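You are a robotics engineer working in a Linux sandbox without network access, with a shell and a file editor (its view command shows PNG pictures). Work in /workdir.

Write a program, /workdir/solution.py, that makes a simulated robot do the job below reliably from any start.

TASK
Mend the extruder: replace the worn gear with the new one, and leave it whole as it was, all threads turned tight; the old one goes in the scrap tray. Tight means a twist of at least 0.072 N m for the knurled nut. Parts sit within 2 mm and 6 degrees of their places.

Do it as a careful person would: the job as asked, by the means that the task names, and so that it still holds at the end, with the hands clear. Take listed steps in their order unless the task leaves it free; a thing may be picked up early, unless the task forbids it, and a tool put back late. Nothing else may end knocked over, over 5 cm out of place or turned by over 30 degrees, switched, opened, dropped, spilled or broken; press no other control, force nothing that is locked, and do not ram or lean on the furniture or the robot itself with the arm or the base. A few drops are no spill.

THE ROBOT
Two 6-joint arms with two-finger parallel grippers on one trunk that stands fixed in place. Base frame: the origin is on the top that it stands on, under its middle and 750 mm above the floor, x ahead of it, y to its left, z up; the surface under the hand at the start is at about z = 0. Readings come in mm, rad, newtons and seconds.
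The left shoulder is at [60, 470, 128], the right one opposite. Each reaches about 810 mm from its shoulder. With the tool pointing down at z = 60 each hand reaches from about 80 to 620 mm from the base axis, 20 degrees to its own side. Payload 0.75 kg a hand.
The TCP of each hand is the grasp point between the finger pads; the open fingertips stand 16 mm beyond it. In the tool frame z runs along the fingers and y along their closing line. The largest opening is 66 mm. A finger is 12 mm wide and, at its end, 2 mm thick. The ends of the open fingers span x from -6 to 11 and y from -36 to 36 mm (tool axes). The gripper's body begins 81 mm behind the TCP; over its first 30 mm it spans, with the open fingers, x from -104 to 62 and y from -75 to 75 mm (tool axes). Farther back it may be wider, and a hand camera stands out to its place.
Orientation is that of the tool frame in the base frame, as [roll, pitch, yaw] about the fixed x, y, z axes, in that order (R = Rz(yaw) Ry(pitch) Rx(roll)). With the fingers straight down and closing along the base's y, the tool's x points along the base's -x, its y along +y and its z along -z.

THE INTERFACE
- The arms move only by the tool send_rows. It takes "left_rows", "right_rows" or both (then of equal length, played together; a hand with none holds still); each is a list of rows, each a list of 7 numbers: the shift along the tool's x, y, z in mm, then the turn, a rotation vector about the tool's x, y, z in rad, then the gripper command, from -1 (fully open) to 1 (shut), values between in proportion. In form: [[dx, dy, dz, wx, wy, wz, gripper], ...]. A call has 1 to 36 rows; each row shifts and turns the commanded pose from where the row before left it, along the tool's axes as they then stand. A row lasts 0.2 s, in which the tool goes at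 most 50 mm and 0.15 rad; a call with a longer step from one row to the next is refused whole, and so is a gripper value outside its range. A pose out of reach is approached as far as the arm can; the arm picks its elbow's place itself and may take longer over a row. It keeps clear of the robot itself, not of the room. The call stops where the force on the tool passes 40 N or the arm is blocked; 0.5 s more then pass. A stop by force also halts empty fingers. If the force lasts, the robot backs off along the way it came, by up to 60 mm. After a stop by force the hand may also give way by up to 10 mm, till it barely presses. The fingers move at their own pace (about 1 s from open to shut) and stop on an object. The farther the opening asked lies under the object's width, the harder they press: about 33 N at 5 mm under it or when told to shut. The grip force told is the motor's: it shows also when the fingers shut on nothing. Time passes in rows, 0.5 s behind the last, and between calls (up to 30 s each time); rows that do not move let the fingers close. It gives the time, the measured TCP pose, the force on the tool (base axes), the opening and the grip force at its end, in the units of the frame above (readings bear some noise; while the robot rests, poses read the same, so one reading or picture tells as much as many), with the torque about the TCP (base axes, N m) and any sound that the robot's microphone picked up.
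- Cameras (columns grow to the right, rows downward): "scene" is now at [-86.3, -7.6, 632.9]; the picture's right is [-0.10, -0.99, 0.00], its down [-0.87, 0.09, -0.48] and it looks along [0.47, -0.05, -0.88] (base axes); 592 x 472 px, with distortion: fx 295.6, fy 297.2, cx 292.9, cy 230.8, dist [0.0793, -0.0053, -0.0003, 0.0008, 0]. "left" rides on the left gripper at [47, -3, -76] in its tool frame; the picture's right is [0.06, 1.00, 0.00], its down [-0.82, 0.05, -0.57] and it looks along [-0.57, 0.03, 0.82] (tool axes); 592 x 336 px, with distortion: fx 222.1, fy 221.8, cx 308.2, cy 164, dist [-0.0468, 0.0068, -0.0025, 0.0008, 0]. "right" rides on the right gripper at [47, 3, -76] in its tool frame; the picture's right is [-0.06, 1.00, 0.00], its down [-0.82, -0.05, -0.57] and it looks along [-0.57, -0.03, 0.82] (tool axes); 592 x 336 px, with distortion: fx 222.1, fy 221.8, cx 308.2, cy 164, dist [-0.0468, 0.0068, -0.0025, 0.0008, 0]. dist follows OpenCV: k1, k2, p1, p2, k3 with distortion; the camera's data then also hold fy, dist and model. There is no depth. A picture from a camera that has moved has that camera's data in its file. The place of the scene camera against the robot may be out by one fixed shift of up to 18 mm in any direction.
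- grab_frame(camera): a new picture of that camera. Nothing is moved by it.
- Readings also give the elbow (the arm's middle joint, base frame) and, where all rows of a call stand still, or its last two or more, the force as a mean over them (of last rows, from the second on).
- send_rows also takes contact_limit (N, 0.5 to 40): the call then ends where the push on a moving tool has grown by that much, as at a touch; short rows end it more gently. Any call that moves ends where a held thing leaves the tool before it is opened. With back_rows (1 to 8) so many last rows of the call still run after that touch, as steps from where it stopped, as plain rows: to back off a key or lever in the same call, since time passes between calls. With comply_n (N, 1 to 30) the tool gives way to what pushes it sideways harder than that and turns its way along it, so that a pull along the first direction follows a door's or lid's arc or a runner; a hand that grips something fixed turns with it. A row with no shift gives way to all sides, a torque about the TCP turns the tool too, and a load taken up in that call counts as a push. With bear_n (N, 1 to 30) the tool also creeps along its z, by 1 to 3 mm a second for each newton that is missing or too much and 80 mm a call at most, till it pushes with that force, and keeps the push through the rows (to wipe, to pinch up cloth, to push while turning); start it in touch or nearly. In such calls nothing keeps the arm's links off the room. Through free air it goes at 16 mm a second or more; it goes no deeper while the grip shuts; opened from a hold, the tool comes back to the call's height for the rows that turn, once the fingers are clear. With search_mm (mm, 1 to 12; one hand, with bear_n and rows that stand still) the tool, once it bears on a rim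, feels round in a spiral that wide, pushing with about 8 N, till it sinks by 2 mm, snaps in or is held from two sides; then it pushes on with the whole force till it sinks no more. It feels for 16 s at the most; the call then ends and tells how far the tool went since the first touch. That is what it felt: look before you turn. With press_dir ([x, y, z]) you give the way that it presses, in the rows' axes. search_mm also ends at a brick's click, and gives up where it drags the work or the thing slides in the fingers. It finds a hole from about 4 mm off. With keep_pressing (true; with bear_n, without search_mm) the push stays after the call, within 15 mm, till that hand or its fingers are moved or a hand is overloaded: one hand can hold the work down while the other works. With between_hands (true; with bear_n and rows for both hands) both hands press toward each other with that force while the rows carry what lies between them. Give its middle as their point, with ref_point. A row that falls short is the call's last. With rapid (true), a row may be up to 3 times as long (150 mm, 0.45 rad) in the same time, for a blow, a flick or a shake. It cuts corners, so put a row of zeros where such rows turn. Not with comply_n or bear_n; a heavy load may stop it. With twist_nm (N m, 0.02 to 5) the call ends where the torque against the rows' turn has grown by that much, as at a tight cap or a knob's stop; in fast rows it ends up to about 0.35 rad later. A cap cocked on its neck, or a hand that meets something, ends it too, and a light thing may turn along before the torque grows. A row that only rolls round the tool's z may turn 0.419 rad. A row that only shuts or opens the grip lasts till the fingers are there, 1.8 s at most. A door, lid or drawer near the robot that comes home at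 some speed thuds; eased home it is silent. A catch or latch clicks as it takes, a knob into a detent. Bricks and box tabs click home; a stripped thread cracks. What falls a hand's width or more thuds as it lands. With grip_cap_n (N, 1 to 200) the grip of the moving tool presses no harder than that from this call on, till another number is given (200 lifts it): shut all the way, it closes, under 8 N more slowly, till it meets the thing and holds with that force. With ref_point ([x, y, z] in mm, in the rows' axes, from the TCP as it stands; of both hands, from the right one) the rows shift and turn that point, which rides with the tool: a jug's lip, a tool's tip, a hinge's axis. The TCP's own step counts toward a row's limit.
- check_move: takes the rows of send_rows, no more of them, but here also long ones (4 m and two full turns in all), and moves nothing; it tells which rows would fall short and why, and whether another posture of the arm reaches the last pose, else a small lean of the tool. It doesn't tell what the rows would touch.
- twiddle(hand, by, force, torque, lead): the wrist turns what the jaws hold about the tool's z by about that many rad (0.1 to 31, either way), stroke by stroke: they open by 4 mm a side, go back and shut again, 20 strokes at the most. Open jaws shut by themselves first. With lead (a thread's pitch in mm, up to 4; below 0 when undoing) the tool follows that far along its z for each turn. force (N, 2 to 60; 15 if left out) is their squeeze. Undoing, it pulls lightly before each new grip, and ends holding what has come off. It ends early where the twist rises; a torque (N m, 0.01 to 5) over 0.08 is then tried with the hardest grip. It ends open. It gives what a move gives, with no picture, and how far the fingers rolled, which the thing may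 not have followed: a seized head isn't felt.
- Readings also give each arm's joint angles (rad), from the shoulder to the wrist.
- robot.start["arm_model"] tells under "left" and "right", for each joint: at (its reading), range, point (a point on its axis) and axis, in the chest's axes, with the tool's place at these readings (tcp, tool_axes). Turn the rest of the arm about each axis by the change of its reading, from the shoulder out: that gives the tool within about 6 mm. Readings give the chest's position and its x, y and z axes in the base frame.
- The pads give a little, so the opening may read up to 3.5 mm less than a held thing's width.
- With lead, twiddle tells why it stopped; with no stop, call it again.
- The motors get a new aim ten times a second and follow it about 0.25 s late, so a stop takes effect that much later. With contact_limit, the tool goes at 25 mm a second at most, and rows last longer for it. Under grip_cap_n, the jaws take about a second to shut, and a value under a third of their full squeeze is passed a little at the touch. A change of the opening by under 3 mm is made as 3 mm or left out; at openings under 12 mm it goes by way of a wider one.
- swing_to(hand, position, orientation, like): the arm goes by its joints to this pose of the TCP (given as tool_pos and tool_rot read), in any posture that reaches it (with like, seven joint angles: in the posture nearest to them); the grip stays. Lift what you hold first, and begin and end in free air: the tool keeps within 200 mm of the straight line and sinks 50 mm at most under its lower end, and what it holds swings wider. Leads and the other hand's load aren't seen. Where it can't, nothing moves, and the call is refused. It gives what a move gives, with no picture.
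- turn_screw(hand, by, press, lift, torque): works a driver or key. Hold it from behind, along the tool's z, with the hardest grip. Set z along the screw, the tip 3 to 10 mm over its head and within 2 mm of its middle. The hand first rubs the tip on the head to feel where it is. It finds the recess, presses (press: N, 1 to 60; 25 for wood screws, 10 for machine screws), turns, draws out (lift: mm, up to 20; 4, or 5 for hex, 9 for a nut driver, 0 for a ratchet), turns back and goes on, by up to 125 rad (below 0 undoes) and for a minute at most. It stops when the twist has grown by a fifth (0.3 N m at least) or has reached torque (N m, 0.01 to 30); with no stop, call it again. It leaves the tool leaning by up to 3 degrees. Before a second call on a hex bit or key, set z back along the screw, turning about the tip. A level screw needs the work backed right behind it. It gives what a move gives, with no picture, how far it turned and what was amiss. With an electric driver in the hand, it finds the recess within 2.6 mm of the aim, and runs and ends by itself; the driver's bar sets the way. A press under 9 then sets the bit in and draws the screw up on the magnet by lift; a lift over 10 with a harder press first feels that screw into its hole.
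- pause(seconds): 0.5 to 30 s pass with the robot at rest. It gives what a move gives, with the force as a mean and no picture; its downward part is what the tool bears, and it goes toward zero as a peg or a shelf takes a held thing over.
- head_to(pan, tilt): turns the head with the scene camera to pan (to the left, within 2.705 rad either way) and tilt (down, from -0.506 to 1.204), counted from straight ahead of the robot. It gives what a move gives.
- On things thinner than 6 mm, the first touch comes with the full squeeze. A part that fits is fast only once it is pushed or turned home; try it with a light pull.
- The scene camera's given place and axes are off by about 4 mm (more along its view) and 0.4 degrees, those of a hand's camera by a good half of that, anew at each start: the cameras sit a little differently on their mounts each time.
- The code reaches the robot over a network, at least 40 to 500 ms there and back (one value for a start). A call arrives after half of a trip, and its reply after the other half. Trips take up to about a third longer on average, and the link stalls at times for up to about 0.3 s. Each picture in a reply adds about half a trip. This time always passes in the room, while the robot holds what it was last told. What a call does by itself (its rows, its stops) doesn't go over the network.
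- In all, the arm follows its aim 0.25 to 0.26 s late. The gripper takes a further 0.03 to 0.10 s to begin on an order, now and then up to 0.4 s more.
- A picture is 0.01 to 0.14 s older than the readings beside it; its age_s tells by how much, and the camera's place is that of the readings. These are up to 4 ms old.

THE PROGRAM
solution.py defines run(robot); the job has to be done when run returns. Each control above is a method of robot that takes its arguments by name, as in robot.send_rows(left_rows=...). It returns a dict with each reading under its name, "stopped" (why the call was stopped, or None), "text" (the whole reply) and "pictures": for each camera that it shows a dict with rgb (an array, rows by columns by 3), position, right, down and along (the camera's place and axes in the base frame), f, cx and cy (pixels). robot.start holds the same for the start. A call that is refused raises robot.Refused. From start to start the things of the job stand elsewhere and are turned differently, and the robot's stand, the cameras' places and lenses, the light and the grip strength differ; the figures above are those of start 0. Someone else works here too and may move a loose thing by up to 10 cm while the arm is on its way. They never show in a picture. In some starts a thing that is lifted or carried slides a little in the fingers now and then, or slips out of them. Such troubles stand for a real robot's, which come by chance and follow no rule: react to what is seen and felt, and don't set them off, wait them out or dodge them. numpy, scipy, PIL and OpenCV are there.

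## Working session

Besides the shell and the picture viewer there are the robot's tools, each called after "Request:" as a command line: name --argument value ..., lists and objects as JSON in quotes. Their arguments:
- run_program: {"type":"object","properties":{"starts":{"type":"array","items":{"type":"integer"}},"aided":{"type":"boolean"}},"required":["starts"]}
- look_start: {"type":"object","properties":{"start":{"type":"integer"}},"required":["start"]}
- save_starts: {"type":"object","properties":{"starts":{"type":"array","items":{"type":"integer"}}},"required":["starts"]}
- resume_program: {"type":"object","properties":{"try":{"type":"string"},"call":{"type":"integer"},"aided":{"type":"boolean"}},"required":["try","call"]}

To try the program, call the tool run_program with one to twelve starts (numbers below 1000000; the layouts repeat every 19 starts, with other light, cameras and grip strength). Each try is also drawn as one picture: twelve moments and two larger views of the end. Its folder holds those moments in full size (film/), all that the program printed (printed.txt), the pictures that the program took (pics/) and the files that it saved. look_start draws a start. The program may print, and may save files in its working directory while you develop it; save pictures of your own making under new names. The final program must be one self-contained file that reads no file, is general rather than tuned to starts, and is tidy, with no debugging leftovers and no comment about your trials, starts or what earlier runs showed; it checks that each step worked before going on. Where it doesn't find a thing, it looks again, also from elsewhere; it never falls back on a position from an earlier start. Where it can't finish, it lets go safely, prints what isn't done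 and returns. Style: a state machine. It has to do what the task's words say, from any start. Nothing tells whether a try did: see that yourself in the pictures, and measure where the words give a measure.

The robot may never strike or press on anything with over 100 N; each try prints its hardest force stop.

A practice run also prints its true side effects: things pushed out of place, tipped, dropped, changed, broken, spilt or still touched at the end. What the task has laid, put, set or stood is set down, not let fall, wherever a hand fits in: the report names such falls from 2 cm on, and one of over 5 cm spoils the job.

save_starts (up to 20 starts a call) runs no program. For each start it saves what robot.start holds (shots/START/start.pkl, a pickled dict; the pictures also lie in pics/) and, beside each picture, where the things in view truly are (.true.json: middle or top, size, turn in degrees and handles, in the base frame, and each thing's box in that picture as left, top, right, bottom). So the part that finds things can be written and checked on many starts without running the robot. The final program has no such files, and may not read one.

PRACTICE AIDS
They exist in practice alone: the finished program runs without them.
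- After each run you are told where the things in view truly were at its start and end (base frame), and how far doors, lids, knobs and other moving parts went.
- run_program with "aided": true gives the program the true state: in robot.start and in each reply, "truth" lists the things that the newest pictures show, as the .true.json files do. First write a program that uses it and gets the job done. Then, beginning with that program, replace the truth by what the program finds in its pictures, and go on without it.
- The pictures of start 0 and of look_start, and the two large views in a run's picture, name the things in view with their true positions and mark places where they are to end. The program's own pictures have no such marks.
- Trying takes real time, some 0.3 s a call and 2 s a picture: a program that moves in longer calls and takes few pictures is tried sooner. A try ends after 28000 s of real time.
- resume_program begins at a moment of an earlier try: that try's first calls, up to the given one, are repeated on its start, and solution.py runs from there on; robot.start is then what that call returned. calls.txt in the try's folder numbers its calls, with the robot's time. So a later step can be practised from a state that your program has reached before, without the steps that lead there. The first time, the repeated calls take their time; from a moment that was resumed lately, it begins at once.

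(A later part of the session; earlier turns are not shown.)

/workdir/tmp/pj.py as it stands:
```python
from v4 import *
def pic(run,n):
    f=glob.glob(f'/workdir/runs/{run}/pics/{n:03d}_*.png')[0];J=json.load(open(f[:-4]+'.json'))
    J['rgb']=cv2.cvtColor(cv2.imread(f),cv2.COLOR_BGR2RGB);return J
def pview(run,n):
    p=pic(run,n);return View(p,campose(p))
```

View /workdir/tmp/a.png

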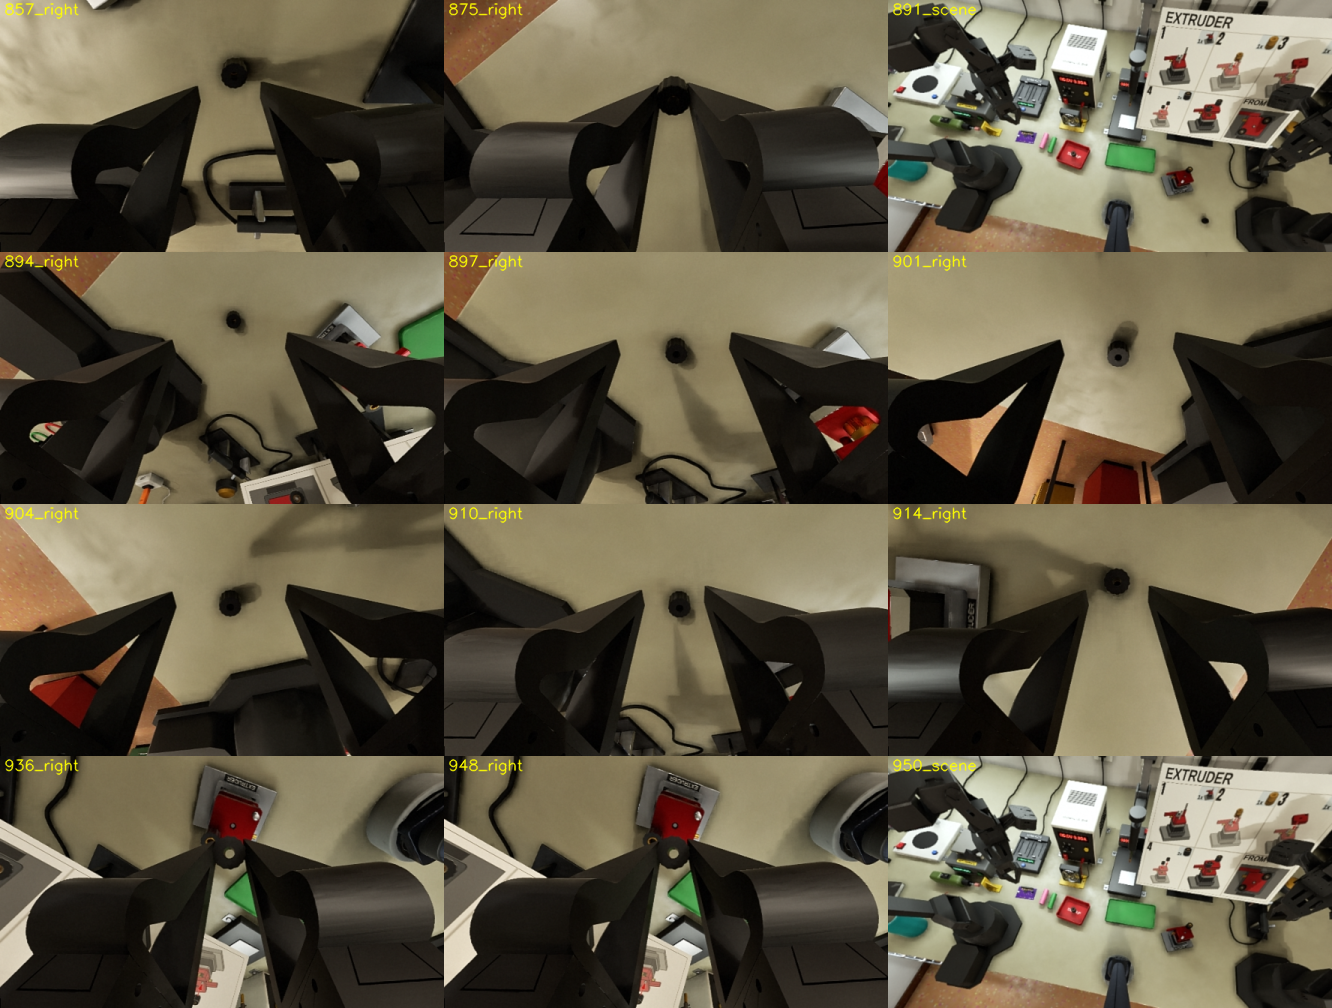

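```bash
cd /workdir; sed -n 1,142p src/e_job.py
```

```text
# ---------------------------------------------------------------- the job

GOOD_FIT, FAIR_FIT, POOR_FIT = 0.65, 0.55, 0.47             # shares of a model's edges that the picture bears out
LIKE_ENOUGH = 0.8                                           # the likeness at which a small part counts as seen
HOLD_SPREAD = np.array([0.004, 0.04, 0.004, 3, 0.4, 2])     # how a part may lie in the fingers, in the tool's axes
SEAT_SPREAD = np.array([0.003, 0.003, 0.003, 0.2, 0.2, 3])  # and how on its shaft or studs
POST_GRIP = 66                                              # the height at which the left hand holds a post
POST_LEAN = np.radians(70)
STROKE_GAP = 35                                             # as clear of the nut in the fingers as of the other one
DRAG = 0.12                                                 # how far the extruder turns along with the tightening
SEATED_TWIST, TIGHT_TWISTS = 0.05, (0.12, 0.1)              # N m; the stop comes some 0.02 before the nut has them
NIP = 0.2                                                   # a last turn, since a stop turns the nut back a little
STEADYING = np.array([0, 0, -7])                            # the push that keeps the extruder from turning along
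MOST_VISITS, MOST_TROUBLES = 30, 8                          # in any one state


class Part:
    """A part that comes off. Its frame is under its middle; the TCP takes it grip above that."""

    def __init__(self, name, shape, width, grip, seat, tip, yaws):
        self.name, self.shape, self.width, self.grip = name, shape, width, grip
        self.seat, self.tip = np.array(seat), tip       # its place on the extruder, and the top of what it goes over
        self.yaws = yaws                                # headings, in the extruder's frame, in which the fingers fit
        self.middle = np.array([0, 0, shape()[0].z1 / 2])
        self.is_round, self.must_stand = width < 20, True
        self.mounted = self.tight = self.is_upset = False
        self.lift = 0.0                                 # how far it is above its seat while mounted
        self.pose = None                                # how it lies while loose
        self.place, self.yaw = None, 0.0                # where and how it was last, while it is missing

    def mount(self, lift):
        self.mounted, self.is_upset, self.lift = True, False, lift if lift > 1.5 else 0.0

    def lose(self, T, is_upset=True):
        self.mounted, self.tight, self.pose = False, False, None
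        self.place, self.yaw = app(T, self.middle), yaw_of(T)
        self.is_upset |= is_upset

    def stances(self, p):
        """The poses in which it can stand at p; once it is upset, also those in which it can lie there."""
        yaws = [turn([0, 0, self.yaw + a]) for a in np.arange(-6, 6) * np.pi / 12]
        turns = [np.eye(3)] if self.is_round else yaws
        if self.is_round and self.is_upset:
            turns += [turn([np.pi, 0, 0])] + [R @ R @ turn([0, np.pi / 2, 0]) for R in yaws]
        return [pose(R, p + (self.middle if R[2, 2] ** 2 > 0.5 else [0, 0, self.width / 2]) - R @ self.middle)
                for R in turns]

    def corners(self):
        return np.vstack([solid.corners for solid in self.shape()])

    def is_tipped(self):
        return bool(self.pose[2, 2] < 0.99)

    def floor(self, T):
        """The height of what it rests on in the pose T."""
        return app(T, self.corners())[:, 2].min()

    def is_taken_low(self, T):
        """True if the fingers, in the tool pose T, take it from right down on what it rests on."""
        return T[2, 2] > -0.99 or self.is_tipped() or not self.is_round

    def grips(self):
        """The tool poses that take it as it lies, each with the width that the fingers meet."""
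        R, middle = self.pose[:3, :3], app(self.pose, self.middle)
        height = middle[2] - self.floor(self.pose)
        if abs(R[2, 2]) > 0.7:
            lines = [(R @ [np.cos(a), np.sin(a), 0], self.width) for a in (ALL_ROUND if self.is_round else self.yaws)]
        else:
            lines = [(sign * line, width) for sign in (1, -1)
                     for line, width in ((np.cross(R[:, 2], [0, 0, 1]), self.width), (R[:, 2], 2 * self.middle[2]))]
        for line, width in lines:
            y = unit(line * [1, 1, 0])
            x = np.cross([0, 0, 1], y)
            for lean, aside in [(lean, 0) for lean in LEANS] + [(0, -6), (0, 6)] * self.is_tipped():
                axes = np.c_[x, y, np.cross(x, y)] @ turn([0, -lean, 0])
                inside = [2, 0, self.grip - self.middle[2]]
                if self.is_taken_low(axes):
                    inside = [3.6 + aside, 0, 16 - (height - 5 * abs(np.sin(lean))) / np.cos(lean)]
                yield pose(axes, middle - axes @ inside), width

    def righting(self, hold):
        """The lean of the hand with which the held part is put down, and how far from upright that leaves it."""
        tilt = np.arctan2(-hold[0, 2], -hold[2, 2]) if abs(hold[1, 2]) < 0.7 else np.pi / 2
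        lean = np.clip(tilt, LEANS[0], LEANS[-1])
        helps = abs(tilt - lean) < 0.2 or self.must_stand and abs(abs(tilt) - np.pi / 2) > 0.3
        return helps * lean, tilt - helps * lean


class Job:
    def __init__(self, robot):
        self.robot = robot
        self.mishaps = (Trouble, robot.Refused, cv2.error, np.linalg.LinAlgError)
        self.right, self.left = self.arms = Arm(robot, 'right'), Arm(robot, 'left')
        self.right.other, self.left.other = self.left, self.right
        between_posts = np.radians([45, 225, 33, 57, 213, 237])
        self.nuts = [Part('knurled nut', nut_shape, 18, 21, [*stud, NUT_SEAT], STUD_TIP, ALL_ROUND) for stud in STUDS]
        self.cover = Part('cover', cover_shape, 42, 17.7, [0, 0, COVER_SEAT], STUD_TIP, np.arange(4) * np.pi / 2)
        self.worn = Part('worn gear', worn_gear_shape, 18, 25.5, [0, 0, GEAR_SEAT], SHAFT_TIP, between_posts)
        self.new = Part('new gear', new_gear_shape, 18, 25.5, [0, 0, GEAR_SEAT], SHAFT_TIP, between_posts)
        self.parts = [*self.nuts, self.cover, self.worn, self.new]
        for part in self.parts[:4]:
            part.mounted = True
        self.worn.must_stand = False
        self.frame = self.scrap = self.holding = self.first_view = None
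        self.first_yaw = 0.0
        self.scene_error = np.zeros(3)
        self.checked = False
        self.changes, self.dead_ends, self.failed_grips = [], [], []
        self.visits, self.troubles = Counter(), Counter()

    # ---- what is where

    def missing(self):
        return [part for part in self.parts
                if not part.mounted and part.pose is None and all(arm.part is not part for arm in self.arms)]

    def loose(self):
        return [part for part in self.parts if part.pose is not None]

    def awkward(self):
        """The loose parts that have tipped over, or lie on or next to the extruder."""
        return [part for part in self.loose()
                if part.must_stand and part.is_tipped() or apart(part.pose[:3, 3], self.frame[:3, 3]) < 80]

    def topmost(self):
        """The mounted parts that nothing covers."""
        layers = self.nuts, [self.cover], [self.worn, self.new]
        return next(filter(None, ([part for part in layer if part.mounted] for layer in layers)), [])

    def pose_of(self, part):
        return self.frame @ shift(*part.seat) @ shift(z=part.lift) if part.mounted else part.pose

    def is_scrapped(self):
        gear = self.worn
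        return gear.pose is not None and np.abs(app(inv(self.scrap) @ gear.pose, gear.middle)[:2]).max() < 40

    def roomy_side(self):
        """A point on the bench, well away from the extruder, where a hand can lean."""
        return np.array([160, self.frame[1, 3] + 150])

    # ---- looking
```

```bash
cd /workdir; sed -n 340,580p src/e_job.py
```

```text
                break
            else:
                misses.append(view)
        part.lose(part.pose, False)
        raise Trouble(f'the {part.name} is not where it was')

    def likely_places(self, part):
        """Where a part may be: on the spares tray, at a change, where it was, where its colour is, anywhere."""
        def nearest(places):
            return sorted(places, key=lambda p: apart(p, self.frame[:3, 3] if part.place is None else part.place))

        view = self.bench_view()
        self.changes = view.changes(self.first_view)
        changed = nearest(filter(self.is_unclaimed, self.changes))
        blobs = view.match(part.shape()[:1], upright([120, 0, 0]), 400, 150)
        coloured = list(filter(self.is_unclaimed, (app(T, part.middle) for merit, T in blobs if merit > 0.05)))
        round_extruder = nearest(app(self.frame, np.c_[box(-55, 55, -45, 45), np.full(4, 9)]))
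        trays = view.patches('green', TRAY_FLOOR, 8000, 25000)
        first = trays if part.place is None else [*changed[:4], part.place, *round_extruder]
        return [*first, *coloured[:8], *changed, *nearest(bench_grid(100).reshape(-1, 3) + [50, 20, 9])]

    def has_changed(self, p):
        return any(apart(p, there) < 20 for there in self.changes)

    def is_unclaimed(self, p):
        """True if a part can rest at p, nothing known is there, and it was no dead end twice."""
        is_open = BENCH_FRONT < p[0] < BACK_ROW - 15 and abs(p[1]) < BENCH_SIDE and apart(p, MAST) > 55
        can_rest = apart(p, self.frame[:3, 3]) < 27 if p[2] > PLATE_TOP else is_open or self.has_changed(p)
        if not can_rest or sum(apart(p, there) < 10 for there in self.dead_ends) > 1:
            return False
        things = [(self.extruder_shape(), self.frame, 1)] + [(part.shape(), part.pose, 4) for part in self.loose()]
        return all(distance_to(shape, app(inv(T), [p])) > margin for shape, T, margin in things)

    def leads(self, view, part, near):
        """Where the part may stand, and how far off: on the extruder, at the place itself, where its colour shows."""
        def floor(p):
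            is_on_foot = (np.abs(app(inv(self.frame), p)[:2]) < [45, 35]).all()
            return FOOT_TOP if is_on_foot else TRAY_FLOOR * view.is_on_tray(p, 0.8 * part.width)

        near = near * [1, 1, 0]
        if part.is_upset and apart(near, self.frame[:3, 3]) < 70:
            top = STUD_TIP if part is self.cover else NUT_SEAT if self.cover.mounted else PLATE_TOP
            yield app(self.frame, [0, 0, top]), 28
        if self.is_unclaimed(near + [0, 0, floor(near)] + part.middle):
            yield near + [0, 0, floor(near)], 25
        for merit, T in view.match(part.shape()[:1], upright(near), 100, 4):
            p = view.point_at(view.project(app(T, part.middle)), floor(T[:3, 3]) + part.middle[2])
            if merit > 0.15 and self.is_unclaimed(p):
                yield p - part.middle, 13

    def recognise(self, views, part, leads, least):
        """The pose in which the part shows at one of the leads, however it lies. None if it does not."""
        for view in views:
            self.hide_others(view, part)
        guesses = [(T, radius, least - 0.08 * self.has_changed(p)) for p, radius in leads for T in part.stances(p)]
        return surest(views, part.shape(), guesses, self.is_unclaimed)

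    def identify(self, part, T, finder):
        """Looks from close by whether the part is at about T, where the arm finder saw it, and how it lies."""
        p, views = app(T, part.middle), []
        arm = self.arm_for(p)
        lead = np.r_[p[:2], part.floor(T)], 10 if arm is finder else 22
        for count in (3,) if part.is_upset else (1, 3):
            while len(views) < count:
                views.append(self.look_closely(arm, p, views))
            part.pose = self.recognise(views, part, [lead], LIKE_ENOUGH - 0.1 * (count > 1))
            if part.pose is not None:
                break
        if part is self.new and part.is_upset and part.pose is not None:
            shape = part.shape()
            fits = [view.fit(shape, part.pose, STANDING)[0] for view in views]
            teeth, hub = (np.prod([view.roughness(T, 8.8, np.arange(4) + z) for view, T in zip(views, fits)])
                          for z in (2, 12))
            if hub > teeth:
                part.pose = nudged(part.pose, np.array([np.pi, 0, 0, 0, 0, 0]), part.middle)

    def free_places(self, part, near, arms):
        """Bare places for the part at which these arms have room: the roomy ones first, and those close to near."""
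        grid, room, on_tray = (a[::4, ::4] for a in self.scene().free_room())
        grid[..., 2] = TRAY_FLOOR * on_tray
        cost = np.linalg.norm(grid[..., :2] - near[:2], axis=2) - np.minimum(room, 50)
        cost += 100 * on_tray * (len(arms) == 1)
        others = [other.pose[:3, 3] for other in self.loose() if other is not part]
        inland = 10 + 60 * (part.is_upset and part.is_round)

        def places(margin, front):
            usable = (room > part.width / 2 + margin) & (grid[..., 0] > front)
            return [p for p in grid[usable][np.argsort(cost[usable])] if apart(p, self.frame[:3, 3]) > 85
                    and all(apart(p, other) > 42 + margin for other in others) and all(arm.reaches(p) for arm in arms)]

        demands = (18, inland, 25), (18, inland, 10), (10, inland - 20, 10), (6, inland - 40, 10)
        return (p for margin, front, need in demands for p in places(margin, front)
                if all(arm.room(arm.facing(p + [0, 0, part.grip])) > need for arm in arms))

    # ---- handling

    def at_seat(self, part, yaw, up=0.0):
        """The tool pose that holds the part so far above its seat."""
        return hand(app(self.frame, part.seat + [0, 0, part.grip + up]), yaw_of(self.frame) + yaw)

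    def best_yaw(self, part):
        return yaw_of(self.right.best([self.at_seat(part, yaw) for yaw in part.yaws])) - yaw_of(self.frame)

    def take(self, arm, part, T, width=None):
        """Shuts the fingers on the part, whose pose is T."""
        arm.shut(width or part.width)
        hold = inv(arm.tool()) @ T
        askew = np.arctan2(-hold[1, 0], hold[1, 1])
        hold = hold @ upright([0, 0, 0], askew if part.is_round else wrap(4 * askew) / 4)
        arm.part, arm.hold, part.pose = part, shift(y=-app(hold, part.middle)[1]) @ hold, None

    def choose_grip(self, arm, part, room_later):
        """The grip that keeps clear of other things, has room now and later, and helps to bring the part upright.

        Returns the tool's pose, the width that the fingers meet, and their opening.
        """
        things = [(other.shape(), other.pose) for other in self.loose() if other is not part]
        things.append((self.extruder_shape(), self.frame))
        edges = np.vstack([app(T, solid.edges(np.array([99, 0, 0]))[0]) for shape, T in things for solid in shape])

        def clearance(T, hulls):
            corners = app(T, np.vstack([hull.corners for hull in hulls]))
            return min(distance_to(hulls, app(inv(T), edges)),
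                       *(distance_to(shape, app(inv(where), corners)) for shape, where in things))

        grips = []
        for T, width in part.grips():
            ease = min(arm.ease(G, snug=True) for G in (T, T @ shift(z=-35)))
            if ease < 0:
                continue
            hold, ease = inv(T) @ part.pose, min(ease, 35, room_later(yaw_of(T) - yaw_of(part.pose)))
            merit = ease + 8 * min(ease - 10, 0) + 0.6 * np.clip(arm.room(T), -25, 25) - 2 * arm.winding(T)
            merit -= 60 * part.must_stand * abs(part.righting(hold)[1])
            merit -= (100 if part.is_tipped() else 800) * (1 + T[2, 2])
            merit -= 20 * abs(hold[1, 2]) + 3 * abs(app(hold, part.middle)[0] - 3)
            merit -= 80 * sum(apart(T[:3, 3], G[:3, 3]) < 15 and abs(T[:3, 1] @ G[:3, 1]) > 0.8
                              for G in self.failed_grips)
            for play in (18, 7):
                free = clearance(shift(z=3) @ T, hand_hulls(width, width + play))
                grips.append((merit + play + 40 * min(free, 2.5), T, width, width + play))
        if not grips:
            raise Trouble(f'the hand cannot get at the {part.name}')
        return max(grips, key=lambda grip: grip[0])[1:]

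    def pick_up(self, arm, part, room_later=lambda yaw: np.inf):
        arm.open(part.width + 18)
        self.spot(arm, part)
        target, width, gap = self.choose_grip(arm, part, room_later)
        before = part.pose
        try:
            arm.open(gap)
            arm.travel(target @ shift(z=-35))
            if part.is_tipped() or gap < part.width + 18:
                T = surest([arm.look()], part.shape(), [(part.pose, 4, LIKE_ENOUGH)])
                if T is not None:
                    target, part.pose = pose(p=app(T, part.middle) - app(part.pose, part.middle)) @ target, T
            above = shift(z=6 * part.is_taken_low(target)) @ target
            arm.settle(above @ shift(z=-14), min(1.5, (gap - width) / 10))
            arm.settle(above, 0.8, 4)
            if part.is_taken_low(target):
                arm.glide(-9, 1.5)
                arm.relax()
            self.take(arm, part, part.pose, width)
            if not arm.glide(9, 3):
                raise Trouble(f'what was taken for the {part.name} is fast')
        except Trouble:
            arm.part = None
            part.lose(before)
            self.failed_grips.append(target)
            if arm.gap < 5:
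                self.dead_ends.append(part.place)
            raise
        arm.rise(target[2, 3] + 25)

    def fetch(self, arm, part, **options):
        """Gets a loose part into this hand; from beyond its reach the other hand brings it over."""
        if apart(part.pose[:3, 3], arm.shoulder) > REACH:
            self.stand_both_back()
            places = self.free_places(part, np.array([190, 0]), self.arms)
            self.pick_up(arm.other, part)
            self.put_down(arm.other, places)
            if part.pose is None:
                raise Trouble(f'the {part.name} may have rolled')
        self.stand_back(arm.other)
        self.pick_up(arm, part, **options)
        if part.must_stand and arm.hold[2, 2] > -0.95:
            raise Trouble(f'the {part.name} is not upright in the fingers')

    def put_down(self, arm, places):
        """Stands the held part on the first place with room. Held too far aslant, it is left to tip onto a face."""
        part = arm.part

        def over(z, heading):
            lean, short = part.righting(arm.hold)
            T = hand([0, 0, 0], heading) @ pose(turn([0, -lean, 0]))
            return pose(p=p + part.middle + [0, 0, z + 4 * bool(short)] - app(T @ arm.hold, part.middle)) @ T

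        def has_room(heading):
            T = over(0, heading)
            if arm.ease(T) < 10 or arm.slack(over(30, heading)) < 10:
                return False
            x, y, z = (T @ arm.hold)[:3, 2]
            next_grips = (leaning(p + part.middle, np.arctan2(y, x) + a, LEANS[k]) for a, k in ((0, 0), (np.pi, -1)))
            return z > 0.75 or not part.must_stand or any(arm.ease(G) > 20 for G in next_grips)

        for p in places:
            headings = list(filter(has_room, ALL_ROUND))
            if headings:
                break
        else:
            raise Trouble(f'there is no free place for the {part.name}')
        heading = max(headings, key=lambda heading: arm.merit(over(0, heading)))
        arm.travel(over(30, heading))
        self.measure_hold(arm, arm.look())
        arm.settle(over(6, heading), 1.5)
        if arm.glide(-24):
            raise Trouble(f'the {part.name} finds no ground')
        arm.relax()
        T = arm.tool() @ arm.hold
        if T[2, 2] < 0.98 or part.is_upset:
            part.lose(upright(p, yaw_of(T)))
        else:
            part.pose = upright([*T[:2, 3], p[2]], yaw_of(T))
        arm.back_off(part.width + 16)

    def stand_back(self, arm):
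        p = np.array([190, 340 * arm.sign, 200])
        if np.linalg.norm(arm.aimed()[:3, 3] - p) > 20:
            arm.travel(hand(p, arm.bearing(p)))

    def stand_both_back(self):
        for arm in self.arms:
            self.stand_back(arm)

    def arm_for(self, p):
        """The arm that is nearer to p. The other one stands back."""
        arm = min(self.arms, key=lambda arm: apart(p, arm.shoulder) - 50 * (arm is self.right))
        self.stand_back(arm.other)
        return arm

    def height(self):
```

```bash
cd /workdir; sed -n 800,1090p src/e_job.py
```

```text
        return False

    # ---- states

    def stand_clear(self):
        for arm in self.arms:
            T = arm.aimed()
            arm.go(hand([min(T[0, 3] - 50, 230), T[1, 3], max(T[2, 3], 200)], yaw_of(T)))
            self.stand_back(arm)

    def locate(self):
        self.set_frame(self.find_large('extruder', self.extruder_shapes(), 70, 500, 3500))
        self.first_view = self.first_view or self.bench_view()

    def measure(self):
        guess = self.frame
        self.stand_back(self.left)
        self.set_frame(self.survey(self.right, self.extruder_shape(), guess, 80))
        self.first_yaw = yaw_of(self.frame)
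        self.scene_error += (guess - self.frame)[:3, 3] * [1, 1, 0]

    def measure_tray(self):
        guess = self.find_large('scrap tray', [SCRAP_SHAPE], 15, 5000, 14000)
        self.stand_back(self.right)
        self.scrap = self.survey(self.left, SCRAP_SHAPE, guess, 20)

    def search(self):
        part = self.missing()[0]
        if part.place is not None and apart(part.place, self.frame[:3, 3]) < 50:
            self.stand_back(self.left)
            self.right.open(WIDEST)
            lift = self.lift_seen(part)
            if lift is not None:
                return part.mount(lift)
        for arm in self.arms:
            arm.open(WIDEST)
        for p in self.likely_places(part):
            arm = self.arm_for(p)
            lookout = self.viewpoint(arm, p, CRUISE)
            if lookout is None:
                continue
            arm.travel(lookout)
            view = arm.look()
            T = self.recognise([view], part, self.leads(view, part, p), LIKE_ENOUGH - 0.1)
            if T is not None:
                self.identify(part, T, arm)
                if part.pose is not None:
                    return
                self.dead_ends.append(app(T, part.middle))
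                if part.place is None:
                    return part.lose(T, False)
        self.dead_ends, part.is_upset = [], True
        raise Trouble(f'the {part.name} is nowhere to be seen')

    def rescue(self):
        """Stands a part that lies awkwardly on a free place, or brings it nearer to standing."""
        part = self.awkward()[0]
        arm = self.arm_for(part.pose[:3, 3])
        self.stand_both_back()
        places = self.free_places(part, self.roomy_side(), [arm])
        self.pick_up(arm, part)
        self.put_down(arm, places)

    def put_away(self):
        for arm in self.arms:
            part = arm.part
            if part:
                part.is_upset = True
                self.stand_both_back()
                self.put_down(arm, self.free_places(part, self.roomy_side(), [arm]))

    def take_off_nut(self):
        arm, nut = self.right, next(nut for nut in self.nuts if nut.mounted)
        self.stand_both_back()
        places = self.free_places(nut, self.frame[:3, 3], [arm])
        turns = nut.lift / THREAD_PITCH
        while turns < 2 * THREAD_LENGTH / THREAD_PITCH:
            turns += self.stroke(nut, -1, SOFT if turns else HARD) / (2 * np.pi)
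            if turns > THREAD_LENGTH / THREAD_PITCH + 0.5:
                arm.back_off(STROKE_GAP)
                self.grasp(nut, self.best_yaw(nut))
                if self.draw_off(nut):
                    return self.put_down(arm, places)
        raise Trouble('a nut does not come off')

    def take_off_cover(self):
        self.stand_both_back()
        places = self.free_places(self.cover, self.frame[:3, 3], [self.right])
        angle = self.plan_hold(np.radians(np.arange(-90, 91, 7.5)))[0]
        self.grasp(self.cover, max(self.cover.yaws, key=lambda yaw: self.swivel_room(yaw, angle)))
        if angle:
            self.swivel(angle)
        if not self.draw_off(self.cover):
            raise Trouble('the cover does not come off')
        self.put_down(self.right, places)

    def take_off_gear(self):
        arm, gear = self.right, self.worn
        self.stand_back(self.left)
        self.inspect(lambda: self.at_seat(gear, self.best_yaw(gear), 55))
        self.stand_back(arm)
        places = self.free_places(gear, np.array([190, 0]), self.arms)
        _, stud, heading, yaw = self.plan_hold([0.0])
        self.hold_down(stud, heading)
        self.pull_off(yaw)
        self.release_post()
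        self.stand_back(self.left)
        self.put_down(arm, places)

    def scrap_gear(self):
        self.fetch(self.left, self.worn)
        self.sight_tray()
        self.put_down(self.left, [app(self.scrap, [0, 0, TRAY_FLOOR]) - [back, 0, 0] for back in range(0, 29, 7)])

    def fit_gear(self):
        arm, gear = self.right, self.new
        self.fetch(arm, gear)
        arm.sounds = ''
        self.slide_on(gear, self.best_yaw(gear) + yaw_of(hand([0, 0, 0], 0) @ arm.hold))
        arm.back_off(gear.width + 10)

    def press_gear(self):
        gear = self.new
        try:
            self.press(gear, 37)
        finally:
            if 'snap' in self.right.sounds:
                gear.lift, gear.tight = 0.0, True
        if not gear.tight:
            raise Trouble('the new gear does not click home')

    def fit_cover(self):
        arm, cover = self.right, self.cover
        angle = wrap(self.first_yaw + DRAG - yaw_of(self.frame))
        self.fetch(arm, cover, room_later=lambda yaw: self.swivel_room(yaw, angle))
        self.slide_on(cover, 0.0)
        if abs(angle) > 2 * DRAG:
            self.swivel(angle)
        arm.back_off(cover.width + 10)

    def press_cover(self):
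        self.right.sounds = ''
        self.press(self.cover, 14)
        self.cover.lift = 0.0
        self.take_stock()

    def fit_nut(self):
        arm, nut = self.right, next(nut for nut in self.nuts if not nut.mounted)
        self.fetch(arm, nut)
        low, span = arm.sweep(self.at_seat(nut, 0)[:3, 3])
        self.slide_on(nut, low + span - yaw_of(self.frame) + yaw_of(hand([0, 0, 0], 0) @ arm.hold))
        nut.lift = THREAD_LENGTH
        arm.roll(span, grip_cap_n=SOFT)
        arm.relax()
        arm.open(STROKE_GAP)

    def screw_down(self):
        arm, nut = self.right, next(nut for nut in self.nuts if nut.mounted and not nut.tight)
        turns = 0
        while turns < 2 * THREAD_LENGTH / THREAD_PITCH:
            force, pace = (SOFT, 0.4) if nut.lift > 1.5 else (FIRM, 0.16)
            angle = self.stroke(nut, 1, force, pace=pace, twist_nm=SEATED_TWIST)
            turns += (angle or np.pi) / (2 * np.pi)
            if angle is None and self.holds_twist(nut):
                arm.load(STEADYING)
                arm.roll(NIP, 0.06)
                nut.lift, nut.tight = 0.0, True
                return arm.back_off(STROKE_GAP)
        raise Trouble('a nut does not get tight')

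    def take_stock(self):
        """Makes sure that the topmost parts are on the extruder, and sees how high they sit."""
        self.right.open(WIDEST)
        for part in self.topmost():
            if part is self.new and part.tight:
                continue
            lift = self.lift_seen(part)
            if lift is None:
                part.lose(self.pose_of(part))
            elif lift > 2 or not part.tight:
                part.mount(lift)
                part.tight = False

    def check(self):
        self.take_stock()
        self.stand_back(self.right)
        self.sight_tray()
        self.left.open(WIDEST)
        self.spot(self.left, self.worn)
        self.stand_back(self.left)
        self.checked = all(nut.tight for nut in self.nuts) and self.is_scrapped()

    def free_hands(self):
        """Lets go of all that is fast, and lifts both hands clear."""
        for arm in self.arms:
            part = arm.part
            if arm.has_lost_part():
                arm.part = None
                part.lose(arm.tool() @ arm.hold)
            if arm is self.left and self.holding:
                self.release_post()
            elif arm.tool()[2, 3] < CRUISE and (not arm.part or part.mounted):
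                arm.back_off(max(arm.gap, 20) + 8 if arm.command == 1 else arm.gap)
            else:
                arm.relax()
                arm.travel(hand([*arm.aimed()[:2, 3], max(arm.aimed()[2, 3], CRUISE)], yaw_of(arm.aimed())))

    def recover(self):
        self.free_hands()
        for arm in self.arms:
            self.stand_back(arm)
            with suppress(self.robot.Refused):
                arm.realign()
        if self.right.surveyed:
            try:
                self.inspect(lambda: self.right.facing(app(self.frame, [0, 0, CRUISE + 25])))
            except Trouble:
                self.locate()
            self.put_away()
            if not self.missing():
                self.stand_back(self.left)
                self.take_stock()
        else:
            self.frame = None

    def give_up(self):
        for action in (self.free_hands, self.put_away):
            with suppress(*self.mishaps):
                action()
        for arm in self.arms:
            if arm.part:
                with suppress(*self.mishaps):
                    arm.glide(-250, 3)
                with suppress(*self.mishaps):
                    arm.back_off(arm.gap + 12)
            with suppress(*self.mishaps):
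                self.stand_back(arm)
        goals = {'the worn gear is not in the scrap tray': self.scrap is not None and self.is_scrapped(),
                 'the new gear is not home': self.new.tight,
                 'the cover is not back on': self.new.mounted and self.cover.mounted,
                 'the nuts are not both tight': all(nut.tight for nut in self.nuts),
                 'the last check is not passed': self.checked}
        print('Not done:', '; '.join(goal for goal, is_met in goals.items() if not is_met))

    # ---- the state machine

    def next_state(self):
        """The first step that is still to be done, or None."""
        nuts_on = [nut for nut in self.nuts if nut.mounted]
        steps = ((self.locate, lambda: self.frame is None),
                 (self.measure, lambda: not self.right.surveyed),
                 (self.measure_tray, lambda: self.scrap is None),
                 (self.search, self.missing),
                 (self.rescue, self.awkward),
                 (self.take_off_nut, lambda: self.worn.mounted and nuts_on),
                 (self.take_off_cover, lambda: self.worn.mounted and self.cover.mounted),
                 (self.take_off_gear, lambda: self.worn.mounted),
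                 (self.scrap_gear, lambda: not self.is_scrapped()),
                 (self.fit_gear, lambda: not self.new.mounted),
                 (self.press_gear, lambda: not self.new.tight),
                 (self.fit_cover, lambda: not self.cover.mounted),
                 (self.press_cover, lambda: self.cover.lift and not nuts_on),
                 (self.screw_down, lambda: any(not nut.tight for nut in nuts_on)),
                 (self.fit_nut, lambda: len(nuts_on) < len(self.nuts)),
                 (self.check, lambda: not self.checked))
        return next((state for state, is_due in steps if is_due()), None)

    def step(self, state):
        """Runs a state. Returns the next one, or None when the job has ended."""
        name = state.__name__
        self.visits[name] += 1
        if self.visits[name] > MOST_VISITS or self.troubles[name] >= MOST_TROUBLES:
            return self.give_up()
        try:
            state()
        except self.mishaps as trouble:
            print(f'Trouble in {name}: {trouble}')
            self.troubles[name] += 1
            return self.recover
        return self.next_state()


def run(robot):
    job = Job(robot)
    state = job.stand_clear
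    while state:
        state = job.step(state)
```

```bash
cd /workdir; cat tmp/q151.py; sed -n '908,938p' runs/065_start163/calls.txt | cut -c1-220; grep -n "LEANS\|^REACH\|^ALL_ROUND" src/*.py | head
```

```text
from pj import *
import job as J
class Fake:
    Refused=type('R',(Exception,),{})
    def __init__(s,p):s.start=pickle.load(open(sorted(glob.glob('/workdir/shots/*/start.pkl'))[0],'rb'));s.p=p
    def grab_frame(s,camera):return dict(pictures={'scene':s.p})
def make(run,n):
    j=J.Job(Fake(pic(run,n)))
    for arm in j.arms:
        p=np.array([190,340*arm.sign,200]);arm.aim=arm.sent=arm.q=arm.chain.solve(hand(p,arm.bearing(p)),arm.q)
    return j
if __name__=='__main__':
    j=make('061_start151',438);v=j.scene()
    T,s=v.find(body_shape()+worn_gear_shape(0,0,GEAR_SEAT),[upright([130,-176,0],a) for a in np.arange(36)*np.pi/18],30,LEVEL);print(T[:3,3],s)
    j.set_frame(T)
    for part,px in zip(j.nuts,((382,198),(388,257))):part.mounted=False;part.pose=upright(v.point_at(np.array(px),7)*[1,1,0]);print(part.pose[:3,3])
    j.cover.mounted=False;j.cover.is_upset=True
    grid,room,tray=v.free_room()
    im=cv2.cvtColor(v.picture['rgb'],cv2.COLOR_RGB2BGR);im=cv2.resize(im,None,fx=2.5,fy=2.5)
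    for p,r in zip(grid[::4,::4].reshape(-1,3),room[::4,::4].ravel()):
        if r>25:
            c=(0,255,0) if r>39 else (0,255,255) if r>31 else (0,0,255)
            if not j.right.reaches(p):c=(120,120,120)
            cv2.circle(im,tuple(np.int32(v.project(p)*2.5)),2,c,-1)
    cv2.imwrite('a.png',im[330:850,350:1350])
    for up in (True,False):
        j.cover.is_upset=up;P=list(j.free_places(j.cover,j.roomy_side(),[j.right]));print(up,len(P),[p[:2].tolist() for p in P[:8]])
908 1492.2 s swing_to
909 1498.5 s send_rows
910 1499.7 s pause
911 1499.8 s grab_frame
912 1507.1 s send_rows
913 1507.2 s grab_frame
914 1529.3 s send_rows
915 1530.2 s send_rows
916 1531.1 s send_rows
917 1532.0 s send_rows
918 1532.9 s swing_to
919 1533.8 s swing_to
920 1540.1 s send_rows
921 1541.2 s pause
922 1541.4 s grab_frame
923 1548.0 s send_rows
924 1548.1 s grab_frame
925 1569.7 s send_rows
926 1570.5 s send_rows
927 1571.4 s send_rows
928 1572.3 s send_rows
929 1573.2 s swing_to
930 1574.0 s swing_to
931 1580.6 s send_rows
932 1581.7 s pause
933 1581.9 s grab_frame
934 1588.7 s send_rows
935 1588.8 s grab_frame
936 1608.4 s send_rows
937 1609.3 s send_rows
938 1610.2 s send_rows
src/d_arm.py:16:ALL_ROUND = np.arange(24) * np.pi / 12
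src/d_arm.py:17:LEANS = np.radians([-30, 0, 38])                    # how the hand can lean with its fingertips on the bench
src/e_job.py:74:            for lean, aside in [(lean, 0) for lean in LEANS] + [(0, -6), (0, 6)] * self.is_tipped():
src/e_job.py:84:        lean = np.clip(tilt, LEANS[0], LEANS[-1])
src/e_job.py:542:            next_grips = (leaning(p + part.middle, np.arctan2(y, x) + a, LEANS[k]) for a, k in ((0, 0), (np.pi, -1)))
```

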